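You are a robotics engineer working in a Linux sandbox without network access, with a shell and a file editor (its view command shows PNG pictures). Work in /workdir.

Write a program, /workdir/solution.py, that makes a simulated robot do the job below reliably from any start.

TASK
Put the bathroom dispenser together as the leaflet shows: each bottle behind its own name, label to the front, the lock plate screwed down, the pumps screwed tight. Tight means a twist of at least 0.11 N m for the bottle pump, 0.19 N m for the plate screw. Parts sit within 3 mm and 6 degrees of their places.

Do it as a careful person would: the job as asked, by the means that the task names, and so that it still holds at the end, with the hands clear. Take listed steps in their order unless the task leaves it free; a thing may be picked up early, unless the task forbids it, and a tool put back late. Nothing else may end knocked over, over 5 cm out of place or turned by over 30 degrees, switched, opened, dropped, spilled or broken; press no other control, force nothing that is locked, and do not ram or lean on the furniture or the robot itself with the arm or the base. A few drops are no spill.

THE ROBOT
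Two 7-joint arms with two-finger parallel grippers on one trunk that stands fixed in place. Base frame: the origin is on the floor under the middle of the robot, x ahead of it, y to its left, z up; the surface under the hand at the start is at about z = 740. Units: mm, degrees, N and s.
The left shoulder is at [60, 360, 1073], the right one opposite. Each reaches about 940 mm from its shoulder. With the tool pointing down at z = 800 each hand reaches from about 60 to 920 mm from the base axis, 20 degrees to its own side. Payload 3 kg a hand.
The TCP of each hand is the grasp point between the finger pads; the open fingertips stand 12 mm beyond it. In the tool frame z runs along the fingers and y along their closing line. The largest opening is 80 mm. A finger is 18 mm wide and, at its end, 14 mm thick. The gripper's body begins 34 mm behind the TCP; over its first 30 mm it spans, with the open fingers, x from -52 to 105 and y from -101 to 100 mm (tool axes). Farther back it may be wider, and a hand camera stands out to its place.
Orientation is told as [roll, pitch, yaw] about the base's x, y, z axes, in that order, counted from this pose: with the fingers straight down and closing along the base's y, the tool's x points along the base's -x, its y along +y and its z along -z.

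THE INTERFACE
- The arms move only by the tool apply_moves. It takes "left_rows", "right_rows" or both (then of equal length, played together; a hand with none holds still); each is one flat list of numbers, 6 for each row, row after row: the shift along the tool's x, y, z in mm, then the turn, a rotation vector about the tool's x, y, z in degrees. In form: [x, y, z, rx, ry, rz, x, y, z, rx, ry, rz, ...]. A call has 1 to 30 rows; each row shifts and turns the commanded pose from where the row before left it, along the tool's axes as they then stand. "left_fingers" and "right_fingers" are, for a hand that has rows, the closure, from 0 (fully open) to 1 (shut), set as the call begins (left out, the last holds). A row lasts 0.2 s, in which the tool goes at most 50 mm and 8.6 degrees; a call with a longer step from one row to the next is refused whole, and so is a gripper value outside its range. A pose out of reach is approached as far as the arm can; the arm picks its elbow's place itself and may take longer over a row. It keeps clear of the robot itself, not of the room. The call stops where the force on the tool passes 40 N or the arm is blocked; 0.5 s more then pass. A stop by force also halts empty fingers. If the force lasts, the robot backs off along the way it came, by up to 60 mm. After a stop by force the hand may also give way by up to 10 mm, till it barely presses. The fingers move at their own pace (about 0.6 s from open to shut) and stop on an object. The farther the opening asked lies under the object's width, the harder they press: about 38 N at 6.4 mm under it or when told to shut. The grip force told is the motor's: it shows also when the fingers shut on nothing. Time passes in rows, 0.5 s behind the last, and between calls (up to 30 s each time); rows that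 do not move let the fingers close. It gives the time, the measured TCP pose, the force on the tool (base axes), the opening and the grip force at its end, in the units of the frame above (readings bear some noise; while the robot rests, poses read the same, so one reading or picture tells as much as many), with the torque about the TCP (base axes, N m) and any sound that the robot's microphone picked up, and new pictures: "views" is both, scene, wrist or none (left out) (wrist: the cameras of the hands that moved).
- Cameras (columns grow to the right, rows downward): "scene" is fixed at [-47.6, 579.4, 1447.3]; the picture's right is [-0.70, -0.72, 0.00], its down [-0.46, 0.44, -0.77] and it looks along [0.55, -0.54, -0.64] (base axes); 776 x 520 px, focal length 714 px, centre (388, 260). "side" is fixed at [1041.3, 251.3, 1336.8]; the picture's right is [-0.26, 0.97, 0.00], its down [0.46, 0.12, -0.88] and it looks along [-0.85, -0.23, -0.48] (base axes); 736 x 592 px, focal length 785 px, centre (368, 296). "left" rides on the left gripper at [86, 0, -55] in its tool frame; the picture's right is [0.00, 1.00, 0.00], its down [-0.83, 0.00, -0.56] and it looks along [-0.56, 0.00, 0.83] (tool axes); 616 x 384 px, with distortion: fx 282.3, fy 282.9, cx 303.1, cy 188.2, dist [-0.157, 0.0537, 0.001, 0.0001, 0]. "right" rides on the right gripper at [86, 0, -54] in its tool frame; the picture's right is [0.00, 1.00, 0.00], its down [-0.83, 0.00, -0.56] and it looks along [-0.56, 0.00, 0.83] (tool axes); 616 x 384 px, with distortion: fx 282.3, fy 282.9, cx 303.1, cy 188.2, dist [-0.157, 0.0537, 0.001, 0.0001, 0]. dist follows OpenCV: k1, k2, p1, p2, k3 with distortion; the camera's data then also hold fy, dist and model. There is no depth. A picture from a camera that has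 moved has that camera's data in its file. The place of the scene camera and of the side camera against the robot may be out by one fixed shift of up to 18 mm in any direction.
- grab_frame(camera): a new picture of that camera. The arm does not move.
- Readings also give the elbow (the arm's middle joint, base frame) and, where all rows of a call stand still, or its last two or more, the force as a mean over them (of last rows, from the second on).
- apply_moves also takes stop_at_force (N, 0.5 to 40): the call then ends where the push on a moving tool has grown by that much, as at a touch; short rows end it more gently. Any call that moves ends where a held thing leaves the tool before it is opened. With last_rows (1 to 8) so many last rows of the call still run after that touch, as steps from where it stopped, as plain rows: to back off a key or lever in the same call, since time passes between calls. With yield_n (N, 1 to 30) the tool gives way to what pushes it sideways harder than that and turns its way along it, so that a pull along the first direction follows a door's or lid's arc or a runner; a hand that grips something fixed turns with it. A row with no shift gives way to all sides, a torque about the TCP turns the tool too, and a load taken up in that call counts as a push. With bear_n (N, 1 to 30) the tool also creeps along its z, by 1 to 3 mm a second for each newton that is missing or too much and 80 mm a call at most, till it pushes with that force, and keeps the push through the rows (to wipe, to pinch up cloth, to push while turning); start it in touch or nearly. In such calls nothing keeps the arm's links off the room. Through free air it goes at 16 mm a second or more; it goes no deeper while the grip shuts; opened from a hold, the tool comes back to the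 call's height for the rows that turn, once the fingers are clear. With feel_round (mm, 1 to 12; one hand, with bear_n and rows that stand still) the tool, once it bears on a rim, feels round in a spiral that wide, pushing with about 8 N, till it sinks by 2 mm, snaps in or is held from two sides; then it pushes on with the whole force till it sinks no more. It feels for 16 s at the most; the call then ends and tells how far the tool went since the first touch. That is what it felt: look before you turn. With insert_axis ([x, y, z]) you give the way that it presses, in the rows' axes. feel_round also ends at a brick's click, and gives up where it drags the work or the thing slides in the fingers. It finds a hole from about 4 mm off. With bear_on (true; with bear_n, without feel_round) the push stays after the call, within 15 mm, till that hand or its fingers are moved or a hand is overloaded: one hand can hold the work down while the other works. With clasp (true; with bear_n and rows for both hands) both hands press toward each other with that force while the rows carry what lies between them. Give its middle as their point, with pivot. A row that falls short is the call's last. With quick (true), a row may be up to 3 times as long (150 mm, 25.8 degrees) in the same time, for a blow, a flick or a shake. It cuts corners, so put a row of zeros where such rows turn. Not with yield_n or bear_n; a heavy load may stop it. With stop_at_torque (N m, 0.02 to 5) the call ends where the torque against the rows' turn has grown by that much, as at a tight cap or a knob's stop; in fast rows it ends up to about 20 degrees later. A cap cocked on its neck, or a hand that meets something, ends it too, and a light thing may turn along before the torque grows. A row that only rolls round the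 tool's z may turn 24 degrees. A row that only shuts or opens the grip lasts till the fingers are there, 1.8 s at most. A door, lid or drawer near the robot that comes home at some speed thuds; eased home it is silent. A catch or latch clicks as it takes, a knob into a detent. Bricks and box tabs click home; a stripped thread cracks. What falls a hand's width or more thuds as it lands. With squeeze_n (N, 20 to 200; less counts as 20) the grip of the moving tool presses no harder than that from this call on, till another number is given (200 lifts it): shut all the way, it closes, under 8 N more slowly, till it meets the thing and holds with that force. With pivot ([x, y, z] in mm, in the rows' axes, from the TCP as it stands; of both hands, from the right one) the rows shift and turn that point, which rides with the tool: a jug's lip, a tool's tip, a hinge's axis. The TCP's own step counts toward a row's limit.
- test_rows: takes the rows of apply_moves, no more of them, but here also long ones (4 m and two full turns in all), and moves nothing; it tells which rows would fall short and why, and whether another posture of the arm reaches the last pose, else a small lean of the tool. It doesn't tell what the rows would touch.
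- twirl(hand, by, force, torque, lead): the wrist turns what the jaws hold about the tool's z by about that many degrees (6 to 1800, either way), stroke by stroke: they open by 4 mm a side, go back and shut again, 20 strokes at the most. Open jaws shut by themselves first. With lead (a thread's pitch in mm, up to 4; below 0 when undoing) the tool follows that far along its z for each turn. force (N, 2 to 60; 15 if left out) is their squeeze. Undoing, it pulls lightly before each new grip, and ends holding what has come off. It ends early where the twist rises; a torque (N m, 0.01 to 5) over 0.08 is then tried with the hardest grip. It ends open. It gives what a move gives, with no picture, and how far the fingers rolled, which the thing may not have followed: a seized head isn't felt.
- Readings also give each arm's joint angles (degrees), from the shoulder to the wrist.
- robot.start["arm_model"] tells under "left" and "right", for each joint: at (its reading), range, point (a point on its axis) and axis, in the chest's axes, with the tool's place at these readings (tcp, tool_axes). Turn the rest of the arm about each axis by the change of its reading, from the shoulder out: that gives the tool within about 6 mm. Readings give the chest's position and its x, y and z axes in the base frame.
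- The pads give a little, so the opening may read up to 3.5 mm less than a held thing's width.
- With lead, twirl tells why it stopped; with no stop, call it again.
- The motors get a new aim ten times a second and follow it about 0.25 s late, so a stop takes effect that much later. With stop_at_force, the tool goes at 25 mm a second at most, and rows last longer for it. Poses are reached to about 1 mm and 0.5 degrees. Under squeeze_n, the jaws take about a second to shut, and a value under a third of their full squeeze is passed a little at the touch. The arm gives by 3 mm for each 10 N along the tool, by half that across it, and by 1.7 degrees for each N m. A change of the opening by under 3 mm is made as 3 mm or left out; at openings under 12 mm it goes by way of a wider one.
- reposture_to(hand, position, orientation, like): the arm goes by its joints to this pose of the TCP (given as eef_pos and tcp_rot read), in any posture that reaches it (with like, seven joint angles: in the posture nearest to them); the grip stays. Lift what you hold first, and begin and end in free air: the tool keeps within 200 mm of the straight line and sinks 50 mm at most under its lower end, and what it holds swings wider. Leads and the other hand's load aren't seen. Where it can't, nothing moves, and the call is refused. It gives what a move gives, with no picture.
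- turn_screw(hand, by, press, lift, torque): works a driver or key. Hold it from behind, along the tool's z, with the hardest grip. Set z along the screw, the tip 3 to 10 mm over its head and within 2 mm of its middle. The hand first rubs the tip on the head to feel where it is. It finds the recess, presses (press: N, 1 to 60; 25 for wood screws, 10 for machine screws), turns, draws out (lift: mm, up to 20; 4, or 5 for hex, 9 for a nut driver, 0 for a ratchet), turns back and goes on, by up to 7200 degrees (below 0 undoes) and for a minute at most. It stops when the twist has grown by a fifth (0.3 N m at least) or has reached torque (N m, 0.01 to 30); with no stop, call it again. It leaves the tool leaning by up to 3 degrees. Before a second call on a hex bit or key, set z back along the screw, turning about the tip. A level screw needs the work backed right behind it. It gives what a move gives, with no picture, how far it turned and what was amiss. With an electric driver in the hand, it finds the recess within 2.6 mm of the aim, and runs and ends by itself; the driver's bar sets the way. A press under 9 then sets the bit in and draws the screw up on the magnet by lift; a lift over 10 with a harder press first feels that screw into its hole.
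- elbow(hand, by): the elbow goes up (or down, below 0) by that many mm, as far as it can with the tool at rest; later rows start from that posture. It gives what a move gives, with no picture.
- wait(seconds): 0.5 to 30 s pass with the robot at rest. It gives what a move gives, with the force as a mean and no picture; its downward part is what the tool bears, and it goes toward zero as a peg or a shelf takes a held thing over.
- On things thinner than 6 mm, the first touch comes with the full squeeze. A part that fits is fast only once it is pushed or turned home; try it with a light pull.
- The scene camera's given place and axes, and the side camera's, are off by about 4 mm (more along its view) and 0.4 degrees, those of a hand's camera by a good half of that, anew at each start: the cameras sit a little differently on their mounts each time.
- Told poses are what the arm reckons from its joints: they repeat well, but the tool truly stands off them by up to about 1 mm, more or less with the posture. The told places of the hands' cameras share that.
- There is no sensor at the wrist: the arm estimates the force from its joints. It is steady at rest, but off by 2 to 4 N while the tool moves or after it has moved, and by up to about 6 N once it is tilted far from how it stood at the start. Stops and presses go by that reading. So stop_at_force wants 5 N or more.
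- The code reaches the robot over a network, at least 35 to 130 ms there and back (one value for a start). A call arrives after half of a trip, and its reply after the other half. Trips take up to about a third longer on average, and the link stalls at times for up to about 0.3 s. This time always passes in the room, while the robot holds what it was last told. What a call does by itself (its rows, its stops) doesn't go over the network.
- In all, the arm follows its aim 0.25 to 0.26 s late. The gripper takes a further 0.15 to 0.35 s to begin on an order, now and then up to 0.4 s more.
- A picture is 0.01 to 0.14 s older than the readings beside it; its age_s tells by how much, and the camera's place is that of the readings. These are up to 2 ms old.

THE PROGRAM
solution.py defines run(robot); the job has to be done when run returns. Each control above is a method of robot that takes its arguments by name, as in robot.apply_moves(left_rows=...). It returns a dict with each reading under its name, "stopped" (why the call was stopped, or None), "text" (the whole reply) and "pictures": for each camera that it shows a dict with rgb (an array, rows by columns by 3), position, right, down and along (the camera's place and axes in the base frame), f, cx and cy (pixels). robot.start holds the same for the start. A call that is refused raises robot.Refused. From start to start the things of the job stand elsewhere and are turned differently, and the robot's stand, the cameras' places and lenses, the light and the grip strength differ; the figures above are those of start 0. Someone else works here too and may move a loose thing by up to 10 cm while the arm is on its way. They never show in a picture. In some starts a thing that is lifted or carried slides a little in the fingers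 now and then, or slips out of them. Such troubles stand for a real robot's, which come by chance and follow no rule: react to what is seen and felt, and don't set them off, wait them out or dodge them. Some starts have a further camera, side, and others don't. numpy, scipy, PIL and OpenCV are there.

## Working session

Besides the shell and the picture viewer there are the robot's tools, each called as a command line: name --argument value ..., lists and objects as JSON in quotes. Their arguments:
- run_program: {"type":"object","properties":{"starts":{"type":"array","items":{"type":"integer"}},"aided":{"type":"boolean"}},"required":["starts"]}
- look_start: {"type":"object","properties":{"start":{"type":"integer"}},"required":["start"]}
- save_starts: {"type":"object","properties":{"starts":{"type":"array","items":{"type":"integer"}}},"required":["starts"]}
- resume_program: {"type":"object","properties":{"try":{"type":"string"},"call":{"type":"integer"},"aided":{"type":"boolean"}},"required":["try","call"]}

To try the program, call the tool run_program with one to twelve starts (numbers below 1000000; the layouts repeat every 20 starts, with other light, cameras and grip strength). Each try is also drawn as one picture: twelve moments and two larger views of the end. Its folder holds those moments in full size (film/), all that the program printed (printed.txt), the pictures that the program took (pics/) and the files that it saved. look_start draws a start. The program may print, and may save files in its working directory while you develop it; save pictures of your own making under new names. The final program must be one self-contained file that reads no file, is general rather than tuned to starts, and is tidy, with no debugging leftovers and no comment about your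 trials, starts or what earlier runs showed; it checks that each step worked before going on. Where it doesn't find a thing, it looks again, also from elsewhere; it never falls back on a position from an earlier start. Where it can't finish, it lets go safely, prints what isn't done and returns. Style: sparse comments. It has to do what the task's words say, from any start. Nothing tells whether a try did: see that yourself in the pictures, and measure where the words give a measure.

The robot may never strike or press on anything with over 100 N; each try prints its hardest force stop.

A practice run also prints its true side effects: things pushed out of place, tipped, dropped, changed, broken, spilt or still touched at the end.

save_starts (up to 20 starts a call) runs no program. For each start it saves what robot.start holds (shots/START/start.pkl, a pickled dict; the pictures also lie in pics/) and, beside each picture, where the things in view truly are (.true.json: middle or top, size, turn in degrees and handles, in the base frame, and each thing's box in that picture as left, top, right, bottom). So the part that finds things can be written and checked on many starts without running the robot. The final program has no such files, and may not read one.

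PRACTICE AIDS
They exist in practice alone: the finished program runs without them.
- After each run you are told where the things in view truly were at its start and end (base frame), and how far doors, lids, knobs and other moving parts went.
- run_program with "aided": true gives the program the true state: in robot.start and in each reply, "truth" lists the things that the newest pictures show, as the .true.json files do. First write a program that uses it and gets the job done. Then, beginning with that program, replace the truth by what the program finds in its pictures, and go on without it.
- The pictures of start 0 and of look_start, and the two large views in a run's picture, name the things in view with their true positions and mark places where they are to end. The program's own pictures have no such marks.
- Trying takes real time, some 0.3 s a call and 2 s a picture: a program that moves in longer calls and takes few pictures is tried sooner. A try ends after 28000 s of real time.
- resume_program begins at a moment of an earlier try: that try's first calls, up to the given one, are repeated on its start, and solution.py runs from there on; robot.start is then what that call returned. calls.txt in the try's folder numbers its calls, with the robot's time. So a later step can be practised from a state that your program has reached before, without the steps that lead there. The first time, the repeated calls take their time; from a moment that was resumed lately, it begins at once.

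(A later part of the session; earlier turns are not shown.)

```bash
cd /workdir; cat dev/src/a_head.py dev/src/b_arm.py
```

```text
"""Assembles the bathroom dispenser with two arms, guided by the hand cameras.

Lengths are in mm, angles in degrees. A pose is a pair (position, rotation matrix).
"""
import itertools
from collections import Counter, namedtuple
from contextlib import suppress
from functools import cached_property, lru_cache, partial

import cv2
import numpy as np
from scipy.spatial import ConvexHull
from scipy.spatial.transform import Rotation

X, Y, Z = np.eye(3)
DOWN = np.diag([-1.0, 1.0, -1.0])
STILL = [0.0] * 6


class Trouble(Exception):
    """A step did not go as planned."""


def vec(*values):
    return np.array(values, float)


def norm(v):
    return float(np.linalg.norm(v))


def unit(v):
    return v / np.linalg.norm(v, axis=-1, keepdims=True)


def wrap(angle, period=360.0):
    return (angle + period / 2) % period - period / 2


def spin(rotvec):
    return Rotation.from_rotvec(rotvec, degrees=True).as_matrix()


def rotvec_of(R):
    return Rotation.from_matrix(R).as_rotvec(degrees=True)


def heading(v):
    return float(np.degrees(np.arctan2(v[1], v[0])))


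def at_height(p, z):
    return vec(p[0], p[1], z)


def swing_between(a, b):
    """Rotation vector of the least turn that takes direction a to b."""
    axis = np.cross(a, b)
    return axis / max(norm(axis), 1e-9) * np.degrees(np.arctan2(norm(axis), a @ b))


def pointing(yaw, pitch=0.0):
    """Tool pointing down at this yaw, then tipped about its own closing line."""
    return spin(Z * yaw) @ spin(Y * pitch) @ DOWN


def swing_twist(R):
    swing = swing_between(-Z, R[:, 2])
    return swing, heading((spin(-swing) @ R @ DOWN)[:, 0])


def upright(p, yaw=0.0):
    return vec(*p), spin(Z * yaw)


def compose(a, b):
    return a[0] + a[1] @ b[0], a[1] @ b[1]


def inverse(a):
    return -a[1].T @ a[0], a[1].T


def carry(pose, points):
    return pose[0] + np.asarray(points) @ pose[1].T


def raised(pose, height):
    return pose[0] + Z * height, pose[1]


def drawn(tool, distance):
    """A tool's pose, moved up as steeply as it can without moving along its closing line."""
    p, R = tool
    return p + unit(Z - R[2, 1] * R[:, 1]) * distance, R


def backed(pose, distance):
    return pose[0] - pose[1][:, 2] * distance, pose[1]


def lattice(xs, ys, zs):
    return np.array(list(itertools.product(*map(np.atleast_1d, (xs, ys, zs)))), float)


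def ring(centre, radius, n=24):
    angle = np.arange(n) * 2 * np.pi / n
    return vec(*centre) + radius * np.column_stack([np.cos(angle), np.sin(angle), np.zeros(n)])


# ---------------------------------------------------------------- motion

WRIST_BACK = 207.0


class Chain:
    """Kinematics of one arm, for many poses at once."""
    STRETCHED = 30.0

    def __init__(self, model, chest):
        self.at = np.radians(model["at"])
        self.low, self.high = np.radians(model["range"]).T
        self.point = np.array(model["point"]) + chest
        self.axis = unit(np.array(model["axis"]))
        self.tcp = np.array(model["tcp"]) + chest
        self.tool = Rotation.from_matrix(np.array(model["tool_axes"]).T).as_matrix()

    def forward(self, q):
        R, t = np.tile(np.eye(3), (len(q), 1, 1)), np.zeros((len(q), 3))
        points, axes = [], []
        for j in range(7):
            points.append(R @ self.point[j] + t)
            axes.append(R @ self.axis[j])
            R = R @ Rotation.from_rotvec((q[:, j] - self.at[j])[:, None] * self.axis[j]).as_matrix()
            t = points[-1] - R @ self.point[j]
        return R @ self.tcp + t, R @ self.tool, np.stack(points, 1), np.stack(axes, 1)

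    def solve(self, p, R, seed, steps=30):
        """Joint angles near the seed, their least distance from a limit (-1 if none), the elbows."""
        q = np.radians(seed)
        for _ in range(steps):
            tip, tool, points, axes = self.forward(q)
            error = np.hstack([(p - tip) / 300, Rotation.from_matrix(R @ tool.transpose(0, 2, 1)).as_rotvec()])
            J = np.concatenate([np.cross(axes, tip[:, None] - points) / 300, axes], 2)
            step = (J @ np.linalg.solve(J.transpose(0, 2, 1) @ J + 1e-3 * np.eye(6), error[..., None]))[..., 0]
            step *= np.minimum(1, 0.5 / (np.abs(step).max(1, keepdims=True) + 1e-9))
            q = np.clip(q + step, self.low, self.high)
        room = np.degrees(np.minimum(q - self.low, self.high - q).min(1))
        room = np.minimum(room, np.degrees(q[:, 3]) - self.STRETCHED)
        return np.degrees(q), np.where(np.linalg.norm(error, axis=1) < 0.004, room, -1), points[:, 3]


class Arm:
    WRIST_MID = -45.0

    def __init__(self, link, name):
        self.link, self.name = link, name
        self.side = 1 if name == "left" else -1
        self.chain = Chain(link.now["arm_model"][name], vec(*link.now["chest position"]))
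        self.shoulder = self.chain.point[0]
        self.aim = self.pose
        self.aim_known, self.strained = True, False

    def read(self, key):
        return self.link.now[f"{self.name}_{key}"]

    @property
    def pose(self):
        R = Rotation.from_euler("xyz", self.read("tcp_rot"), degrees=True).as_matrix() @ DOWN
        return vec(*self.read("eef_pos")), R

    @property
    def width(self):
        return self.read("width")

    def bearing(self, p, R):
        return heading(p - WRIST_BACK * R[:, 2] - self.shoulder)

    def wrist_angle(self, p, R, near=WRIST_MID):
        """Rough angle of the last joint at this pose, with the elbow up."""
        return near + wrap(self.side * (swing_twist(R)[1] - self.bearing(p, R)) - near)

    def yaw_for(self, p, wrist):
        return heading(p - self.shoulder) + self.side * wrist

    def seed(self, p, R):
        return [-self.side * self.bearing(p, R), 5, 0, 115, 0, 60, self.wrist_angle(p, R)]

    def room(self, poses):
        """How far the joints stay from their limits at each pose; -1 if out of reach."""
        p, R = (np.array(v) for v in zip(*poses))
        return self.chain.solve(p, R, np.array([self.seed(*pose) for pose in poses]))[1]

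    def path(self, start, goal, wrist, step, turn):
        """Poses along a straight line, turning the way that the wrist has room for."""
        (p0, R0), (p1, R1) = start, goal
        (s0, t0), (s1, t1) = swing_twist(R0), swing_twist(R1)
        twist = wrap(t1 - t0)
        if abs(twist) > 25:
            change = self.wrist_angle(p1, R1) - self.wrist_angle(p0, R0, wrist)
            change = self.side * change + wrap(self.bearing(p1, R1) - self.bearing(p0, R0))
            twist = change + wrap(twist - change)
        n = max(1, int(np.ceil(max(norm(p1 - p0) / step, norm([twist, *(s1 - s0)]) / turn))))
        while True:
            poses = [(p0 + f * (p1 - p0), spin(s0 + f * (s1 - s0)) @ pointing(t0 + f * twist)) for f in np.arange(n + 1) / n]
            if max(norm(rotvec_of(a[1].T @ b[1])) for a, b in zip(poses, poses[1:])) <= turn + 0.01:
                return poses, wrist + self.side * twist
            n += 1

    def way(self, goals, step, turn):
        """The paths from one pose to the next, joined. Each corner occurs twice."""
        way, wrist = [], self.wrist_angle(*goals[0], self.read("joint angles")[6])
        for start, goal in zip(goals, goals[1:]):
            poses, wrist = self.path(start, goal, wrist, step, turn)
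            way += poses
        return way

    def rows(self, goals, step=45.0, turn=8.4):
        way = self.way([self.aim, *goals], step, turn)
        return [np.round([*(a[1].T @ (b[0] - a[0])), *rotvec_of(a[1].T @ b[1])], 5) for a, b in zip(way, way[1:])]

    def play(self, rows, opening=None, **options):
        """Runs rows and keeps track of the commanded pose. Returns why they were stopped, or None."""
        if opening is not None:
            options[f"{self.name}_fingers"] = float(np.clip(1 - opening / 80, 0, 1))
        pivot = vec(*options.get("pivot", (0, 0, 0)))
        if "pivot" in options:
            options["pivot"] = pivot.tolist()
        for i in range(0, len(rows), 30):
            batch = rows[i:i + 30]
            reply = self.link.call("apply_moves", **{f"{self.name}_rows": [float(v) for r in batch for v in r]}, **options)
            p, R = self.aim
            for row in batch:
                turned = R @ spin(row[3:])
                p, R = p + R @ (vec(*row[:3]) + pivot) - turned @ pivot, turned
            self.aim = p, R
            short = "out of reach" in reply["text"]
            self.strained |= short
            if reply["stopped"] or short or "bear_n" in options:
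                self.aim, self.aim_known = self.pose, False
            if reply["stopped"] or short:
                return reply["stopped"] or "out of reach"
        return None

    def go(self, *goals, step=45.0, turn=8.4, rest=0, **options):
        """Moves through free air."""
        why = self.play(self.rows(goals, step, turn) + [STILL] * rest, **options)
        if why:
            raise Trouble(f"the {self.name} arm was stopped: {why}")
        (p, R), (true_p, true_R) = self.aim, self.pose
        share = 0.3 if self.aim_known else 1.0
        self.aim = p + share * (true_p - p), R @ spin(share * rotvec_of(R.T @ true_R))
        self.aim_known = True

    def shift(self, by, **options):
        self.go((self.aim[0] + by, self.aim[1]), **options)

    def settle(self, pose, local=(0, 0, 0), tolerance=0.45):
        """Repeats the move to a pose till this point of the tool is where it should be."""
        for _ in range(4):
            self.go(pose, step=10.0)
            error = carry(pose, local) - carry(self.pose, local)
            if norm(error[:2]) < tolerance and abs(error[2]) < 2 * tolerance:
                break

    def sink(self, pose, force=10.0, step=5.0):
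        """Moves gently to a pose. Returns whether it touched something on the way."""
        return bool(self.play(self.rows([pose], step, 2.0), stop_at_force=force))

    def grip(self, opening, squeeze=None):
        self.play([STILL], opening, **({"squeeze_n": squeeze} if squeeze else {}))
        return self.width

    def roll(self, angle, step=23.0, **options):
        n = int(np.ceil(abs(angle) / step))
        return self.play([[0, 0, 0, 0, 0, angle / n]] * n, **options)

    def press(self, force, rows=3):
        """Bears on what is under the tool. Returns the height at which it rests."""
        self.play([STILL] * rows, bear_n=force)
        return self.pose[0][2]

    def unwind(self, p, R):
        """Goes to a pose in free air with the elbow up."""
        q, room, _ = self.chain.solve(p[None], R[None], np.array([self.seed(p, R)]))
        angles = Rotation.from_matrix(R @ DOWN).as_euler("xyz", degrees=True)
        self.link.call("reposture_to", hand=self.name, position=p.tolist(), orientation=angles.tolist(), like=q[0].tolist())
        self.aim, self.aim_known = self.pose, False


class Link:
    """The robot's controls, and the latest readings."""

    def __init__(self, robot):
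        self.robot, self.now = robot, robot.start

    def call(self, control, **arguments):
        try:
            self.now = getattr(self.robot, control)(**arguments)
        except self.robot.Refused as refusal:
            raise Trouble(f"{control} was refused: {refusal}")
        return self.now
```

```bash
cd /workdir; cat dev/src/e_hands.py
```

```text
# ---------------------------------------------------------------- hands in the scene

PARKED, APART = 540.0, 270.0
ACROSS = PARKED - APART
SHUT = 0.8


@lru_cache(None)
def leaning(lean, half):
    return spin(Y * (90 + lean)) @ spin(Z * half)


class Scene:
    """The things on the board, as last seen."""

    def __init__(self):
        self.floor = TABLE_HEIGHT + BOARD_THICKNESS
        self.board = Thing(BOARD, upright((470, 0, self.floor)), "board", False)
        self.things = []
        self.fixtures = self.add(FIXTURES, "stands", self.board)
        self.leaflet = self.add(LEAFLET, "leaflet", self.board)

    def add(self, model, name, carrier=None):
        self.things.append(Thing(model, upright((0, 0, 0)), name, False, carrier))
        return self.things[-1]

    def resting(self, *but):
        return [thing for thing in self.things if thing.found and not thing.held and thing not in but]

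    @property
    def ceiling(self):
        tops = [thing.corners[:, 2].max() for thing in self.resting(self.leaflet)]
        return max([self.floor + POCKET_FLOOR + BOTTLE_HEIGHT, *tops]) + 22

    def on_board(self, points, margin=0.0):
        return np.all(np.abs(carry(inverse(self.board.pose), points)[:, :2]) < BOARD_HALF + margin, axis=1)

    def over_ground(self, points):
        """How far the lowest point is above the board, or above the table beside it."""
        return (points[:, 2] - self.floor + BOARD_THICKNESS * ~self.on_board(points, 8)).min()

    def obstacles(self, *but):
        return Obstacles(self.resting(*but))

    def way_down(self, model, tool, obstacles):
        """The least gap round a hand on its way down to a pose."""
        gap = Obstacles.FAR * (self.over_ground(carry(tool, model.corners)) > 0)
        for height in (4, 15, 35, 70):
            if gap > 2:
                gap = min(gap, obstacles.clearance(model, drawn(tool, height)))
        return gap

    def across(self, thing, side):
        """The grasps at one station of a fallen thing."""
        roll = heading(thing.R.T @ -Z)
        if thing.model in BOTTLES.values():
            roll -= wrap(roll, 90)
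        rolled = spin(Z * roll)
        for lean, half in itertools.product(side.leans, (0, 180)):
            R = rolled @ leaning(lean, half)
            p = Z * side.station - R[:, 2] * side.back
            p += thing.R[2] * max(0, 0.6 - self.over_ground(carry(compose(thing.pose, (p, R)), FINGER_ENDS)))
            yield Grasp((p, R), side.opening, side.width, abs(lean) / 40, True)

    def grasps(self, thing):
        if thing.tipped:
            return [grasp for side in thing.model.sides for grasp in self.across(thing, side)]
        return thing.model.grasps

    def snatches(self, thing):
        """Grasps that start beside or askew of a hemmed-in thing, which the fingers then drag into line."""
        obstacles, cloud, grasps = self.obstacles(thing), carry(thing.pose, thing.model.cloud), []
        aside, ends = unit(np.cross(Z, thing.R[:, 2])), thing.model.corners[:, 2]
        for station, skew, offset in itertools.product(np.arange(ends.min(), ends.max() + 2, 6), range(-40, 41, 10), range(-30, 31, 10)):
            pivot, ghosts = thing.at(0, 0, station), []
            for share in (0.5, 1):
                S = spin(Z * skew * share)
                ghosts.append(Thing(thing.model, (pivot + share * offset * aside + S @ (thing.p - pivot), S @ thing.R)))
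            if all(obstacles.clearance(thing.model, raised(ghost.pose, 5)) > 0 for ghost in ghosts) or not (skew or offset):
                for grasp in self.across(ghosts[1], Side(station, 0, 0, (0, 20, -20, 40, -40), 4)):
                    tool = compose(ghosts[1].pose, grasp.pose)
                    local = carry(inverse(tool), cloud)
                    opening = 10 * int(np.abs(local[np.abs(local[:, 0]) < 14, 1]).max(initial=0) / 5 + 2)
                    cost = grasp.cost + abs(skew) / 40 + abs(offset) / 40 + (station > ends.max() - 20) + (station < ends.min() + 5)
                    if opening <= 80:
                        grasps.append(grasp._replace(opening=opening, cost=cost, start=compose(inverse(thing.pose), tool)))
        return grasps

    def centred(self, thing, grasp, obstacles):
        """A snatch, begun a little to one side where the hand has more room."""
        (p, R), model, itself = grip_on(thing, grasp), gripper(grasp.opening), Obstacles([thing])
        nudges = sorted(itertools.product((-4, -2, 0, 2, 4), repeat=3), key=norm)
        tool = max(((p + (x, y, 0), spin(Z * 1.2 * yaw) @ R) for x, y, yaw in nudges),
                   key=lambda tool: min(10, self.way_down(model, tool, obstacles), 3 * itself.clearance(model, tool)))
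        return grasp._replace(start=compose(inverse(thing.pose), tool))

    def refit(self, thing, views, reaches=NEAR):
        """Fits a thing in the ways that it can have moved where it is, with no more play than it needs."""
        if thing.model is SCREW and not thing.carrier:
            return fit_area(thing, views, self.resting(thing))
        tries, frame = [(thing.pose, FLAT if thing.fallen else thing.model.standing)], LEVEL
        if thing.held:
            plays = thing.model.in_hand if views[0].lens is thing.carrier.lens else [IN_OTHER_HAND]
            tries = [(thing.pose, play) for play in plays] + [(raised(thing.pose, -slide), plays[-1]) for slide in (6, 12)]
            frame = thing.carrier.pose[1] @ spin(Y * heading(thing.local[1][::-2, 2]))
        best = -np.inf, None
        for start, play in tries:
            if best[0] < SURE_MATCH:
                thing.pose = start
                match = fit(thing, views, self.resting(), play, frame, reaches)
                best = (match, thing.pose) if match > best[0] + 0.1 else best
        thing.pose = best[1]
        for thing.pose in thing.doubles if 0.35 < best[0] < 0.92 else ():
            match = fit(thing, views, self.resting(), FLAT, LEVEL, reaches)
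            best = (match, thing.pose) if match > best[0] + 0.06 else best
        thing.match, thing.pose = best
        return thing.match

    def shows(self, thing, views):
        """Whether the views show a thing about where it should be. If so, its pose is refined."""
        if thing.held and not thing.model.in_hand:
            return True
        before = thing.pose
        for reaches in (NEAR, WIDE):
            if self.refit(thing, views, reaches) > GOOD_MATCH:
                return True
            thing.pose = before
        return False


class Obstacles:
    FAR = 30.0

    def __init__(self, things):
        self.cloud = np.vstack([np.zeros((0, 3))] + [carry(thing.pose, thing.model.cloud) for thing in things])

    def clearance(self, model, pose):
        """The gap round a model at a pose."""
        local, gap = carry(inverse(pose), self.cloud), self.FAR
        local = local[np.all((local > model.corners.min(0) - gap) & (local < model.corners.max(0) + gap), axis=1)]
        for solid in model.solids:
            near = np.all((local > solid.corners.min(0) - gap) & (local < solid.corners.max(0) + gap), axis=1)
            gap = solid.distance(local[near]).min(initial=gap)
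            if gap < 0:
                break
        return gap


def grip_on(thing, grasp):
    """The tool's pose as the fingers begin to shut."""
    return compose(thing.pose, grasp.start or grasp.pose)


class Hand(Arm):
    """An arm with its camera and its load, which keeps clear of the scene."""

    def __init__(self, link, name, scene):
        super().__init__(link, name)
        self.scene, self.other = scene, None
        self.lens = Lens(link.now["pictures"][name], self.pose)
        self.load, self.grasp, self.misses = None, None, []

    @property
    def body(self):
        return Thing(gripper(round(self.width)), self.pose)

    def parts(self, tool):
        """The hand and its load with the tool at a pose."""
        load = [Thing(self.load.model, compose(tool, self.load.local))] if self.load else []
        return [Thing(gripper(round(self.width)), tool), *load]

    def above(self, pose, extra=0.0):
        """The pose, raised till hand and load are over everything on the board."""
        lowest = min(part.corners[:, 2].min() for part in self.parts(pose))
        return raised(pose, max(0, self.scene.ceiling + extra - lowest))

    def from_other(self, pose):
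        """How far the wrist is from the other arm's shoulder."""
        return norm((backed(pose, WRIST_BACK)[0] - self.other.shoulder)[:2])

    def leeway(self, goals):
        """The least room, up to what is enough, that the joints and the other arm leave on the way through these poses."""
        way = self.way(goals, 40, 20)
        return min(6, self.room(way).min(), min(map(self.from_other, way)) / 5 - 50)

    def reach(self, pose, opening=None):
        """Up, across and down to a pose. The hand turns where the arm has room for it, and rises near the leaflet."""
        if -self.side * pose[0][1] > ACROSS:
            self.other.park(pose[0][1])
        leaflet, start, goal = Obstacles([self.scene.leaflet] * self.scene.leaflet.found), self.above(self.aim), self.above(pose)
        bend = max([], [(start[0], goal[1])], [(goal[0], start[1])], key=lambda bend: self.leeway([start, *bend, goal]))
        for extra in range(0, 161, 20):
            goals = [self.above(end, extra) for end in (start, *bend, goal)]
            parts = [part for tool in self.way(goals, 40, 20) for part in self.parts(tool)]
            if all(part.corners[:, 2].min() > self.scene.ceiling - 8 and leaflet.clearance(part.model, part.pose) > 8
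                   for part in parts):
                break
        goals = goals[norm(goals[0][0] - self.aim[0]) < 2:] + [pose] * (norm(goals[-1][0] - pose[0]) > 0.1)
        if opening is not None and abs(opening - self.width) > 3:
            self.go(*goals[:1])
            self.go(*goals[1:] or goals, opening=opening)
        else:
            self.go(*goals)
        self.feel_load()

    def is_clear(self, goals, obstacles):
        """Whether hand and load pass through these poses with room to spare."""
        parts = (part for tool in self.way(goals, 20, 12) for part in self.parts(tool))
        return all(part.corners[:, 2].min() > self.scene.floor + 15 and obstacles.clearance(part.model, part.pose) > 11
                   for part in parts) and self.room(goals).min() > 3

    def bring(self, pose):
        """Like `reach`, but round things rather than over them, so that the load can't fall far."""
        if -self.side * pose[0][1] > ACROSS:
            self.other.park(pose[0][1])
        obstacles, all_known = self.scene.obstacles(), all(thing.found for thing in self.scene.things)
        for level in (65, 95, 125) if all_known else ():
            start, goal = (self.above(end, self.scene.floor + level - self.scene.ceiling) for end in (self.aim, pose))
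            turns = np.vstack([goal[0], *(ring(goal[0], radius) for radius in (60, 100, 170))])
            for turn in sorted(turns[self.scene.on_board(turns, -30)], key=lambda p: norm(p - start[0]) + norm(p - goal[0])):
                if self.is_clear([start, (turn, goal[1]), goal], obstacles):
                    self.go(start, (turn, goal[1]), goal, pose, step=30.0)
                    return self.feel_load()
        self.reach(pose)

    def parking(self, y=0.0):
        """A pose that leaves room for the other hand, where it is and at this y. A load stays over the board."""
        if not self.load:
            out = max(ACROSS, self.side * y, self.side * self.other.aim[0][1]) + APART
            return vec(400, self.side * out, 1090), pointing(0)
        spot = np.maximum(self.scene.board.at(-30, self.side * 250, 0), (420, -np.inf, 0))
        turns = [spin(Z * yaw) @ self.aim[1] for yaw in sorted(range(-180, 180, 30), key=abs)]
        poses = [self.above((spot, R)) for R in turns if self.side * R[1, 2] < 0.2]
        return poses[np.argmax(self.room(poses) > 8)]

    def park(self, y=0.0):
        pose = self.parking(y)
        if norm(pose[0] - self.aim[0]) > 15:
            self.reach(pose, None if self.load else 80)

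    def ease(self, poses, grasps, obstacles):
        """What it costs to come down to each pose, open for its grasp; infinite where that can't be done."""
        costs, fair = np.full(len(poses), np.inf), {}
        for i, ((p, R), grasp) in enumerate(zip(poses, grasps)):
            across, wrist = -self.side * p[1], p - WRIST_BACK * R[:, 2]
            from_own = min(norm((point - self.shoulder)[:2]) for point in (p, wrist))
            missed = sum(norm(p - miss[0]) < 20 and norm(R - miss[1]) < 0.6 for miss in self.misses)
            if (across < ACROSS + 110 * (not self.other.load) and self.from_other((p, R)) > 235
                    and from_own > 265 and R[2, 2] < 0.3 and R[2, 0] > -0.9 and missed < 2):
                gap = self.scene.way_down(gripper(grasp.opening), (p, R), obstacles)
                if gap > 2:
                    fair[i] = (ramp(across, 0, ACROSS) + 1.5 * (across > ACROSS) + 3 * ramp(-from_own, -310, -265)
                               + 4 * ramp(-gap, -10, -2) + 2 * missed)
        if fair:
            ends, top = [poses[i] for i in fair], self.scene.ceiling + 110
            rooms = self.room(ends + [(at_height(p, max(p[2] + 30, top)), R) for p, R in ends]).reshape(2, -1).min(0)
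            costs[list(fair)] = np.where(rooms > 3, list(fair.values()) + 1.5 * ramp(-rooms, -18, -3), np.inf)
        return costs

    # looking

    def in_the_way(self, tool):
        moving = {self.other.body: self.other.pose}
        if self.other.load:
            moving[self.other.load] = self.other.load.pose
        if self.load:
            moving[self.load] = compose(tool, self.load.local)
        return moving

    def view(self):
        self.play([STILL], views="wrist")
        return View(self.link.now["pictures"][self.name], self.lens, self.pose, self.width, self.in_the_way(self.pose))

    def view_from(self, pose):
        """A view from a pose, or from as near to it as the arm reaches."""
        inward = unit(at_height(self.shoulder, pose[0][2]) - pose[0])
        poses = [(pose[0] + inward * distance, pose[1]) for distance in range(0, 241, 20)]
        self.reach(poses[np.argmax(self.room(poses) > 8)])
        return self.view()

    def viewpoint(self, at, distance, yaw, pitch=0.0, aside=0.0):
        R = pointing(yaw, pitch)
        ray = R @ spin(Y * -25) @ spin(X * aside) @ Z
        p = at - ray * distance - R @ self.lens.mount[0]
        return p + ray * (self.above((p, R))[0][2] - p[2]) / ray[2], R

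    def look_at(self, points, subject=None, unlike=(), facing=None, distances=(200, 290), pitches=(0, 18, -14)):
        """A view of the points, from the nearest place that shows most of them from a new side."""
        centre, others = points.mean(0), self.scene.resting()
        leans = [(0, 0), (0, 30), (0, -30)] if self.load else [(pitch, 0) for pitch in pitches]
        poses = [self.viewpoint(centre, distance, yaw, *lean)
                 for distance in distances for yaw in range(0, 360, 30) for lean in leans]
        leaflet = Obstacles([self.scene.leaflet] * self.scene.leaflet.found)
        here, wrist = self.aim[0], self.read("joint angles")[6]
        options = []
        for pose, room in zip(poses, self.room(poses)):
            if room > 8 and self.side * pose[0][1] > -ACROSS and norm((pose[0] - self.other.aim[0])[:2]) > 240:
                sight = Sight(self.lens, pose, self.width, self.in_the_way(pose))
                side = unit(sight.eye[0] - centre)
                cost = norm(pose[0] - here) / 3000 + abs(self.wrist_angle(*pose) - wrist) / 2000
                cost += norm(sight.eye[0] - centre) / 1000 + ramp(-room, -28, -8) / 4
                cost += max([ramp(side @ unit(view.eye[0] - centre), 0.7, 1) / 2 for view in unlike], default=0)
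                behind = points + (points - sight.eye[0]) * (points[:, 2:] - self.scene.floor) / (sight.eye[0] - points)[:, 2:]
                cost += 0.3 * np.mean(~self.scene.on_board(behind))
                cost += 0 if facing is None else ramp(-side @ facing, -0.55, -0.2)
                options.append((cost, sight))
        best, chosen = np.inf, None
        for cost, sight in sorted(options, key=lambda option: option[0]):
            if cost < best and all(leaflet.clearance(part.model, part.pose) > 20 for part in self.parts(sight.hand.pose)):
                cost += 1 - sight.sees(points, others, subject).mean()
                if cost < best:
                    best, chosen = cost, sight.hand.pose
        if chosen is None:
            raise Trouble(f"the {self.name} hand can't look there")
        self.reach(chosen)
        return self.view()

    def check(self, thing, view=None):
        """Refines a thing's pose from where the hand is. A doubt that another look has cleared is not raised twice."""
        view, axis = view or self.view(), thing.R[:, 2]
        in_view = view.sees(thing.marks, self.scene.resting(), thing).mean() > 0.3
        if in_view and not self.scene.shows(thing, [view]):
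            if thing.doubted is None or norm(thing.doubted - thing.local[0]) > 3:
                thing.doubted = thing.local[0]
                thing.phantoms += [thing.middle] * (thing.carrier is None)
                raise Trouble(f"the {thing.name} is not where it was")
        if axis @ thing.R[:, 2] < 0:
            raise Trouble(f"the {thing.name} lies the other way round")

    # handling

    @property
    def load_slid(self):
        return abs(self.width - self.grasp.width) > 3 or self.width < SHUT

    def feel_load(self):
        if self.load and self.load_slid:
            raise Trouble(f"the {self.load.name} slipped in the fingers")

    def span(self, local):
        """How wide the load is between the pads, at this pose in the tool's frame."""
        x, y, z = carry(local, self.load.model.cloud).T
        between = y[(np.abs(x) < 9.5) & (z > -8) & (z < FINGERTIP)]
        return np.ptp(between) if len(between) else 0.0

    def find_load(self):
        """Finds the load again where it has slid in the fingers. If they now hold another part of it, the grasp is rough."""
        thing, views, slid = self.load, [self.view()], self.load_slid
        if not slid and self.scene.shows(thing, views):
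            return
        (p, R), down, step = thing.local, self.pose[1].T @ -Z, min(6, np.ptp(thing.model.corners[:, 2]) / 8)
        slides = [n * step for n in range(-1, 11) if abs(self.span((p + n * step * down, R)) - self.width - 1) < 4]
        likeliest = np.median(slides) if slid and slides else 0
        best = GOOD_MATCH, (p + likeliest * down, R)
        for x, slide, tilt in itertools.product((0, -1, 1), slides[:5] or [0], (0, -8, 8, -16, 16, -26, 26)):
            thing.local = spin(Y * tilt) @ (p + slide * down) + step * x * X, spin(Y * tilt) @ R
            match = fit(thing, views, self.scene.resting(), SLID, self.pose[1])
            match -= 0.03 * norm([x, (slide - likeliest) / step, tilt / 10])
            best = (match, thing.local) if match > best[0] else best
        thing.local, thing.doubted = best[1], None
        rough = self.grasp.rough or slid and thing.model is not DRIVER
        self.grasp = self.grasp._replace(pose=inverse(thing.local), width=self.width, rough=rough)

    def retreat(self):
        """Leaves whatever it was at, into free air, in the usual posture."""
        self.play([STILL] * 3)
        if not self.load:
            self.grip(min(80, self.width + 18))
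            meeting = self.other.load and norm(self.other.pose[0] - self.pose[0]) < 220
            self.play(self.rows([backed(self.aim, 100 if meeting else 20)], 8.0))
        elif self.width < SHUT:
            self.load.found = False
            self.leave(None)
        self.play(self.rows([self.above(self.aim, 30)], 15.0))
        with suppress(Trouble):
            if self.strained and not self.load:
                self.strained = False
                self.unwind(*self.parking())
            elif abs(self.read("joint angles")[2] - self.seed(*self.aim)[2]) > 60:
                self.unwind(*self.above(self.aim, 100))
        if not self.load:
            self.grip(80)

    def close_on(self, thing, grasp):
        off = self.pose[1].T @ (grip_on(thing, grasp)[0] - self.pose[0])
        width = self.grip(0, thing.model.squeeze)
        if not (3 < width < grasp.opening - 5 if grasp.start else grasp.width - 4.5 < width < grasp.width + 2):
            self.grip(grasp.opening)
            raise Trouble(f"the {thing.name} was not gripped well")
        p, R = inverse(grasp.pose)
        thing.carrier, thing.local = self, (p + off * (1, 0, 1), R)
        self.load, self.grasp = thing, grasp._replace(width=width)

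    def grab(self, thing, grasp):
        def over():
            return drawn(grip_on(thing, grasp), drop)

        drop = thing.corners[:, 2].max() + 24 - grip_on(thing, grasp)[0][2]
        self.misses.append(grip_on(thing, grasp))
        self.reach(self.above(over()), grasp.opening)
        self.check(thing)
        self.go(over())
        self.check(thing)
        self.settle(over())
        if self.sink(grip_on(thing, grasp)) and self.pose[0][2] > grip_on(thing, grasp)[0][2] + 1.5:
            raise Trouble(f"the fingers met something on their way to the {thing.name}")
        self.close_on(thing, grasp)
        self.misses.pop()

    def pick(self, thing, grasp):
        self.grab(thing, grasp)
        self.shift(Z * 20, step=8.0)
        self.feel_load()

    def holding_at(self, pose):
        """The tool's pose that puts the load at this pose."""
        return compose(pose, inverse(self.load.local))

    def easiest(self, seats):
        """The seat that the load is most easily put on."""
        poses = [self.holding_at(seat.pose) for seat in seats]
        costs = self.ease(poses, [self.grasp] * len(poses), self.scene.obstacles())
        if not np.isfinite(costs.min()):
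            raise Trouble(f"the {self.name} hand can't put the {self.load.name} in its place")
        return seats[np.argmin(costs + [norm(rotvec_of(R.T @ self.aim[1])) / 1000 for _, R in poses])]

    def hover(self, seat, height):
        """Brings the load over a seat, looking at the load and at what it is to go on."""
        self.other.park()
        if self.load.model in BOTTLES.values():
            self.bring(raised(self.holding_at(seat.pose), height + 10))
        else:
            self.reach(self.above(self.holding_at(seat.pose)))
        for _ in range(2):
            view = self.view()
            self.check(self.load, view)
            if seat.carrier in self.scene.things and not self.scene.shows(seat.carrier, [view]):
                self.check(seat.carrier.carrier or seat.carrier, view)
            self.settle(raised(self.holding_at(seat.pose), height), self.load.local[0])

    def lower(self, pose, force=8.0):
        """Lowers the load till it rests. Returns how far it stays above the pose."""
        tool = self.holding_at(pose)
        if self.aim[0][2] < tool[0][2] + 16 or not self.sink(raised(tool, 4), force):
            self.sink(raised(tool, -9), force, 1.5)
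        self.feel_load()
        return self.load.p[2] - pose[0][2]

    def lower_in(self, pose, slack=2.0, depth=5.0):
        """Lowers the load into its place, feeling round for the opening where it stands on a rim."""
        gap, before = self.lower(pose), np.inf
        while slack < gap < before - 2:
            self.play([STILL] * 2, bear_n=6, feel_round=4, insert_axis=(self.aim[1].T @ -Z).tolist())
            before, gap = gap, self.lower((at_height(self.load.p, pose[0][2]), self.load.R))
        if not -depth < gap <= slack:
            raise Trouble(f"the {self.load.name} does not come to rest in its place")

    def leave(self, onto):
        self.load.pass_to(onto)
        self.load = None

    def withdraw(self, opening):
        self.grip(opening)
        self.go(backed(self.aim, 20), step=8.0)
        self.go(self.above(self.aim))

    def put_in(self, seat, height, slack=2.0):
        self.hover(seat, height)
        self.lower_in(seat.pose, slack)
        self.leave(seat.carrier)
        self.withdraw(self.grasp.opening)
```

```bash
cd /workdir; sed -n 1,370p dev/src/g_job.py
```

```text
# ---------------------------------------------------------------- moving things

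APPROACH = 130.0
STEEP = 58.0
Plan = namedtuple("Plan", "cost hand grasp")


def anything(hand, grasp):
    return 0.0


def turned(seat):
    """A seat for a round thing, at all yaws."""
    return [Thing(None, compose(seat.local, upright((0, 0, 0), yaw)), carrier=seat.carrier) for yaw in range(0, 360, 30)]


def room_between(given, taken):
    """The gap between two hands while a thing passes from one grasp to the other."""
    shapes = [Thing(gripper(round(opening)), backed(given.pose, back))
              for opening, back in ((given.width, 0), (given.opening, 0), (given.opening, 40))]
    obstacles = Obstacles(shapes)
    return min(obstacles.clearance(gripper(taken.opening), backed(taken.pose, back)) for back in (0, 30, 60))


class Mover(Finder):
    """Chooses hands and grasps, and takes things up. A purpose tells what it costs to go on with a hand and a grasp."""

    def to_seats(self, thing, seats, tilt=None, only=None):
        """With a tilt, rough grasps will do too, as long as the hand ends up leaning no more than that."""
        obstacles = self.scene.obstacles(thing)

        def purpose(hand, grasp):
            if only not in (None, hand) or grasp.rough and not tilt:
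                return np.inf
            poses = [compose(seat.pose, grasp.pose) for seat in seats]
            poses = [pose for pose in poses if -pose[1][2, 2] > np.cos(np.radians(tilt or 90))]
            return hand.ease(poses, [grasp] * len(poses), obstacles).min(initial=np.inf)

        return purpose

    def to_hands(self, wanted):
        def purpose(hand, grasp):
            gap = max((room_between(grasp, end) for end in wanted.get(hand.other, ())), default=0)
            return 3 * ramp(-gap, -12, -4) if gap > 4 else np.inf

        return purpose

    def plan(self, thing, purpose, start=None, grasps=None):
        """The easiest hand and grasp for a purpose, or None."""
        ghost, obstacles = Thing(thing.model, start or thing.pose), self.scene.obstacles(thing)
        grasps = [grasp for grasp in grasps or self.scene.grasps(ghost) if -grip_on(ghost, grasp)[1][2, 2] > 0.5]
        tools, itself, best = [grip_on(ghost, grasp) for grasp in grasps], Obstacles([ghost]), Plan(np.inf, None, None)
        for hand in self.hands:
            if not hand.load:
                costs = hand.ease(tools, grasps, obstacles) + [grasp.cost for grasp in grasps]
                for i in np.argsort(costs):
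                    if costs[i] < best.cost and itself.clearance(gripper(grasps[i].opening), tools[i]) > 1:
                        best = min(best, Plan(costs[i] + purpose(hand, grasps[i]), hand, grasps[i]), key=lambda plan: plan.cost)
        return best if best.hand else None

    def take(self, thing, plan):
        if not plan:
            for hand in self.hands:
                hand.misses.clear()
            raise Trouble(f"no hand can get at the {thing.name}")
        plan.hand.other.park()
        plan.hand.pick(thing, plan.grasp)
        return plan.hand

    def free_spots(self, thing, lying):
        """Groups of seats on open parts of the board, the nearest and roomiest first."""
        model, obstacles = thing.model, self.scene.obstacles(thing)
        tall = obstacles.cloud[obstacles.cloud[:, 2] > self.scene.floor + 45]
        stances = [(tilt, height) for tilt, height, _ in model.stances
                   if (tilt[2, 2] < 0.7) == lying and abs(height + (model.corners @ tilt[2]).min()) < 3]
        spots = carry(self.board.pose, lattice(np.linspace(-90, 90, 5), np.arange(-270, 271, 45), 0))

        def remoteness(spot):
            return norm((spot - thing.middle)[:2]) - 8 * min(120, np.linalg.norm((tall - spot)[:, :2], axis=1).min())

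        for spot in sorted(spots, key=remoteness):
            turns = [(spin(Z * yaw) @ self.board.R @ tilt, height) for yaw in range(0, 360, 45) for tilt, height in stances]
            seats = [Thing(model, (at_height(spot - R @ model.middle, self.scene.floor + height), R)) for R, height in turns]
            seats = [seat for seat in seats if self.scene.on_board(seat.corners).all()
                     and obstacles.clearance(model, raised(seat.pose, 10)) > 8]
            if seats:
                yield seats

    def open_spot(self):
        """A point of bare board near its middle, with room round it."""
        cloud = self.scene.obstacles().cloud[:, :2]
        spots = carry(self.board.pose, lattice(np.linspace(-60, 90, 6), np.arange(-240, 241, 30), 0))
        return min(spots, key=lambda spot: norm(spot - self.board.p) - 8 * min(70, np.linalg.norm(cloud - spot[:2], axis=1).min()))

    def set_down(self, hand, seats):
        thing, seat = hand.load, hand.easiest(seats)
        if seat.carrier:
            return hand.put_in(seat, 15 - thing.model.corners[:, 2].min(), 4)
        hand.other.park()
        hand.bring(raised(hand.holding_at(seat.pose), 25))
        if hand.lower(seat.pose) > 8 and not seat.lies:
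            raise Trouble(f"the {thing.name} does not come to stand on the board")
        hand.leave(None)
        thing.pose, thing.found = seat.pose, not seat.lies
        hand.withdraw(min(80, hand.width + 18))

    def put_aside(self, hand):
        """Leaves a hand's load where it is safe."""
        thing = hand.load
        holes = [turned(seat) for seat in self.seats(thing) if thing in self.pumps + self.screws and self.is_free(seat, thing)]
        for stops in itertools.chain(holes, self.free_spots(thing, False), self.free_spots(thing, True)):
            if np.isfinite(self.to_seats(thing, stops, STEEP)(hand, hand.grasp)):
                return self.set_down(hand, stops)
        raise Trouble(f"there is no room to put the {thing.name} down")

    def stand_up(self, thing, stops):
        self.set_down(self.fetch(thing, self.to_seats(thing, stops, STEEP)), stops)
        self.find(thing)

    def rough_grasps(self, thing):
        """The most promising ways to get hold of a thing at all."""
        grasps = self.scene.grasps(thing) + (self.scene.snatches(thing) if thing.tipped else [])
        obstacles, tools = self.scene.obstacles(thing), [grip_on(thing, grasp) for grasp in grasps]
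        costs = np.min([hand.ease(tools, grasps, obstacles) for hand in self.hands], axis=0) + [grasp.cost for grasp in grasps]
        grasps = [grasps[i] for i in np.argsort(costs)[:50] if np.isfinite(costs[i])]
        return [self.scene.centred(thing, grasp, obstacles) if grasp.start else grasp for grasp in grasps]

    def shift(self, thing, purpose):
        """Moves a thing to where it can be taken up for a purpose."""
        grasps, options = self.rough_grasps(thing), []
        for stops in itertools.islice(self.free_spots(thing, thing.tipped), 14 if grasps else 0):
            for stop in stops:
                onward = self.plan(thing, purpose, stop.pose)
                if onward:
                    options.append((onward.cost + norm(stop.p - thing.p) / 300, stop))
        best = None
        for cost, stop in sorted(options, key=lambda option: option[0]):
            plan = (not best or cost < best[0] - 2) and self.plan(thing, self.to_seats(thing, [stop], STEEP), grasps=grasps)
            if plan and (not best or cost + plan.cost < best[0]):
                best = cost + plan.cost, plan, stop
        if best:
            self.set_down(self.take(thing, best[1]), [best[2]])
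            self.find(thing)

    def drag(self, screw, purpose):
        """Pinches a hemmed-in screw any way round, and draws it along the board to where it can be taken up."""
        obstacles, grasp, ground = self.scene.obstacles(screw), Grasp(None, 26, 0), screw.corners[:, 2].min()
        starts, costs = [], []
        for yaw, lean, offset in itertools.product(range(0, 360, 15), (0, 22, -22, 42, -42), lattice((0, -6, 6), (0, -3, 3), 0)):
            R = pointing(yaw, lean)
            ends = FINGER_ENDS @ R.T
            p = screw.middle + pointing(yaw) @ offset - ends[ends[:, 2] < ends[:, 2].min() + 1].mean(0)
            starts.append((at_height(p, ground + 0.7 - ends[:, 2].min()), R))
            costs.append(norm(offset) / 5 + abs(lean) / 20)
        costs = {hand: hand.ease(starts, [grasp] * len(starts), obstacles) + costs for hand in self.hands if not hand.load}
        hand = min(costs, key=lambda hand: costs[hand].min())
        p, R = starts[costs[hand].argmin()]

        def room(way):
            free = min(obstacles.clearance(gripper(16), (p + share * way, R)) for share in np.linspace(0.1, 1, 8))
            spot = screw.middle + way
            return (free > 1) * self.scene.on_board(ring(spot, 25, 4)).all() * min(60, np.linalg.norm(obstacles.cloud - spot, axis=1).min())

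        ways = [way for length in (25, 45, 70, 110) for way in ring(0 * Z, length, 16) if np.isfinite(costs[hand].min()) and room(way)]
        ways.sort(key=lambda way: norm(way) / 5 - room(way))
        for way in itertools.islice((way for way in ways if self.plan(screw, purpose, (screw.p + way, screw.R))), 1):
            hand.other.park()
            hand.reach(drawn((p, R), 30), grasp.opening)
            hand.settle(drawn((p, R), 25))
            hand.sink((p, R), step=2.5)
            hand.grip(0, 20)
            hand.sink((hand.pose[0] + way + Z, R))
            hand.withdraw(grasp.opening)
            screw.pose = screw.p + way, screw.R
            self.find(screw)

    def shed(self, hand):
        """Lets a screw that sits askew in the fingers down on the bare board."""
        screw, spot = hand.load, self.open_spot()
        tools = [(spot + Z * FINGERTIP, pointing(yaw)) for yaw in range(0, 360, 30)]
        tool = tools[np.argmin(hand.ease([raised(tool, 1) for tool in tools], [Grasp(None, 30, 0)] * len(tools), self.scene.obstacles()))]
        hand.reach(raised(tool, 22))
        hand.sink(raised(tool, 1), 8, 1.5)
        hand.leave(None)
        screw.pose, screw.found = upright(spot), False
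        hand.withdraw(30)

    def fetch(self, thing, purpose):
        """Takes a thing up for a purpose, first moving it to a better place if need be."""
        if thing.held:
            if np.isfinite(purpose(thing.carrier, thing.carrier.grasp)):
                return thing.carrier
            self.put_aside(thing.carrier)
            self.find(thing)
        plan = self.plan(thing, purpose)
        if not plan:
            if thing in self.screws:
                self.drag(thing, purpose)
            else:
                self.shift(thing, purpose)
            plan = self.plan(thing, purpose)
        return self.take(thing, plan)

    def meetings(self, thing, grips):
        """Poses of a thing in mid-air for two hands at these poses in its frame, the easiest first."""
        axes = [grips[hand][1][:, 2] for hand in self.hands]
        middle = np.mean([grips[hand][0] for hand in self.hands], axis=0)
        level = Rotation.align_vectors([(0, 1, -1), (0, -1, -1)], axes)[0].as_matrix()
        poses = []
        for x, y, yaw, lean in itertools.product((380, 430, 480), (-60, 0, 60), (0, 25, -25), (0, 15, -15)):
            R = spin(Z * yaw) @ spin(X * lean) @ level
            pose = vec(x, y, 0) - R @ middle, R
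            parts = [Thing(thing.model, pose)] + [Thing(gripper(80), compose(pose, grips[hand])) for hand in self.hands]
            poses.append((pose[0] + Z * (self.scene.ceiling + 10 - min(part.corners[:, 2].min() for part in parts)), R))
        rooms = [hand.room([backed(compose(pose, grips[hand]), back) for pose in poses])
                 for hand in self.hands for back in (0, APPROACH)]
        leaflet = Obstacles([self.scene.leaflet])
        for room, pose in sorted(zip(np.min(rooms, axis=0), poses), key=lambda pair: -pair[0]):
            if room > 5 and all(leaflet.clearance(gripper(80), compose(pose, grip)) > 20 for grip in grips.values()):
                yield room, pose

    def hand_over(self, thing, grasps):
        """Passes a held thing to the other hand, which takes it by one of the grasps."""
        giver, taker = thing.carrier, thing.carrier.other
        held = inverse(thing.local)
        options = []
        for grasp in grasps:
            gap = room_between(giver.grasp._replace(pose=held), grasp)
            for room, pose in itertools.islice(self.meetings(thing, {giver: held, taker: grasp.pose}), int(gap > 3)):
                options.append((min(room, 25) + min(gap, 15) - 5 * grasp.cost, grasp, pose))
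        if not options:
            raise Trouble(f"the {thing.name} can't be passed to the {taker.name} hand")
        _, grasp, pose = max(options, key=lambda option: option[0])

        def before(back):
            return backed(compose(thing.pose, grasp.pose), back)

        taker.park()
        giver.reach(giver.holding_at(pose))
        taker.reach(before(APPROACH), grasp.opening)
        for back in (60, 0):
            taker.check(thing)
            if taker.sink(before(back)):
                raise Trouble(f"the fingers met something on their way to the {thing.name}")
        taker.close_on(thing, grasp)
        giver.load = None
        giver.grip(giver.grasp.opening)
        giver.go(backed(giver.aim, APPROACH), step=20.0)
        giver.park()
        taker.feel_load()


# ---------------------------------------------------------------- the job

TRIES = 8
STROKE = 186.5
TOUCH_OFFSET = 0.8
SCREW_TWIST, PUMP_TWIST = 0.28, 0.17


def turn_since(before, after):
    """How far the tool has turned clockwise, seen from above."""
    return wrap(swing_twist(before)[1] - swing_twist(after)[1] - 90) + 90


def seat_over(points, z):
    """The pose whose y axis runs from the last point to the first."""
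    return upright(at_height(np.mean(points, axis=0), z), heading(points[0] - points[-1]) - 90)


class Job(Mover):

    def __init__(self, link):
        super().__init__(link)
        self.done, self.snug = set(), set()
        self.screw_in, self.pump_on, self.to_turn = {}, {}, {}
        self.driver_home, self.driver_side = None, None

    def seat_bottle(self, bottle):
        seat = self.holder.seat(0, self.pocket[bottle], POCKET_FLOOR)
        for thing in (self.holder, *(other for other in self.bottles if other not in self.done and other is not bottle), bottle):
            self.find(thing)
        if bottle.fallen:
            self.stand_up(bottle, [stop for stops in itertools.islice(self.free_spots(bottle, False), 4) for stop in stops])
        if not bottle.held:
            self.read_label(bottle)
        self.fetch(bottle, self.to_seats(bottle, [seat])).put_in(seat, POCKET_RIM - POCKET_FLOOR + 18, 18)
        bottle.pose = seat.pose
        view = self.look_at_side(bottle, 0)
        if not self.scene.shows(bottle, [view]):
            raise Trouble(f"the {bottle.name} does not stand in its pocket")
        bottle.pose = seat.pose
        if self.faces(bottle, [view]).get(0, 1) < PRINTED / 2:
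            self.labelled.discard(bottle)
            raise Trouble(f"the {bottle.name} does not show its label")
        self.done.add(bottle)

    def plate_seats(self):
        return [self.holder.seat(0, 0, POST_HEIGHT, yaw=yaw) for yaw in (0, 180)]

    def take_plate(self):
        self.find(self.plate)
        only = None if self.done.issuperset(self.bottles) else self.right
        self.fetch(self.plate, self.to_seats(self.plate, self.plate_seats(), only=only))

    def measure_tops(self):
        """Locates the holder by its posts. Returns the middles of the necks, in the holder's frame."""
        def tops():
            return ([self.holder.at(0, y, POST_HEIGHT) for y in POSTS],
                    [self.holder.at(0, y, POCKET_FLOOR + BOTTLE_HEIGHT) for y in POCKETS])

        self.find(self.holder)
        hand = self.plate.carrier.other
        hand.other.park()
        view = hand.look_at(np.vstack(tops()), self.holder, distances=(200, 240))
        hand.check(self.holder, view)
        self.holder.pose = seat_over([centre_of(POST_TOP, top, view, "post") for top in tops()[0]], self.holder.p[2])
        return carry(inverse(self.holder.pose), [centre_of(MOUTH, top, view, "neck") for top in tops()[1]])

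    def lay_plate(self):
        hand, necks = self.plate.carrier, self.measure_tops()
        log("  necks", *necks)
        seat = hand.easiest(self.plate_seats())
        over_necks = Thing(None, compose(seat_over(necks, POST_HEIGHT), (0 * Z, seat.local[1])), carrier=self.holder)
        height = necks[0][2] - POST_HEIGHT
        hand.hover(over_necks, height + 6)
        for _ in range(3):
            view = hand.view()
            hand.check(self.plate, view)
            view.moving.clear()
            guess = min(carry(self.holder.pose, necks), key=lambda neck: norm(neck - view.eye[0]))
            error = centre_of(MOUTH, guess, view, "neck") - guess
            self.holder.pose = self.holder.p + error, self.holder.R
            hand.settle(raised(hand.holding_at(over_necks.pose), height + 6), self.plate.local[0])
            if norm(error) < 1.5:
                break
        hand.lower_in(raised(over_necks.pose, height - 9), 5, np.inf)
        if not hand.sink(raised(hand.holding_at(seat.pose), 6), 15, 3.0):
            hand.settle(raised(hand.holding_at(seat.pose), 6), self.plate.local[0])
        hand.lower_in(seat.pose, 7)
        hand.leave(self.holder)
        hand.withdraw(hand.grasp.opening)
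        self.plate.pose = seat.pose
        if not self.confirm(self.plate):
            raise Trouble("the lock plate does not lie on its posts")
        self.done.add(self.plate)

    def spare(self, things, used, place):
        """The handiest of the things that are not used up."""
        def handiness(thing):
            plan = thing.found and not thing.held and self.plan(thing, anything)
            away = norm((thing.p - place)[:2])
            return not thing.held, not thing.found, away > 10, not plan, thing.fallen, away + 50 * (plan.cost if plan else 0)

        return min((thing for thing in things if thing not in used.values()), key=handiness)

    def start_screw(self, y):
        """Stands a screw in a post. One that lies is first stood up in the post that a level hand gets at."""
        screw = self.spare(self.screws, self.screw_in, self.plate.at(0, y, 0))
        self.find(screw)
        post = max(POSTS) if screw.fallen else y
        seats = turned(self.plate.seat(0, post, PLATE_THICKNESS + SCREW_LOOSE))
        hand = self.fetch(screw, self.to_seats(screw, seats, 105))
        seat, depth = hand.easiest(seats), SCREW_LENGTH - SCREW_LOOSE
        hand.hover(seat, depth + 7)
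        self.gauge_screw(hand, raised((seat.p + 8 * unit(at_height(self.plate.p, seat.p[2]) - seat.p), seat.R), depth))
        for look in range(4):
            hand.settle(raised(hand.holding_at(seat.pose), depth + 5), screw.local[0], 0.3)
```

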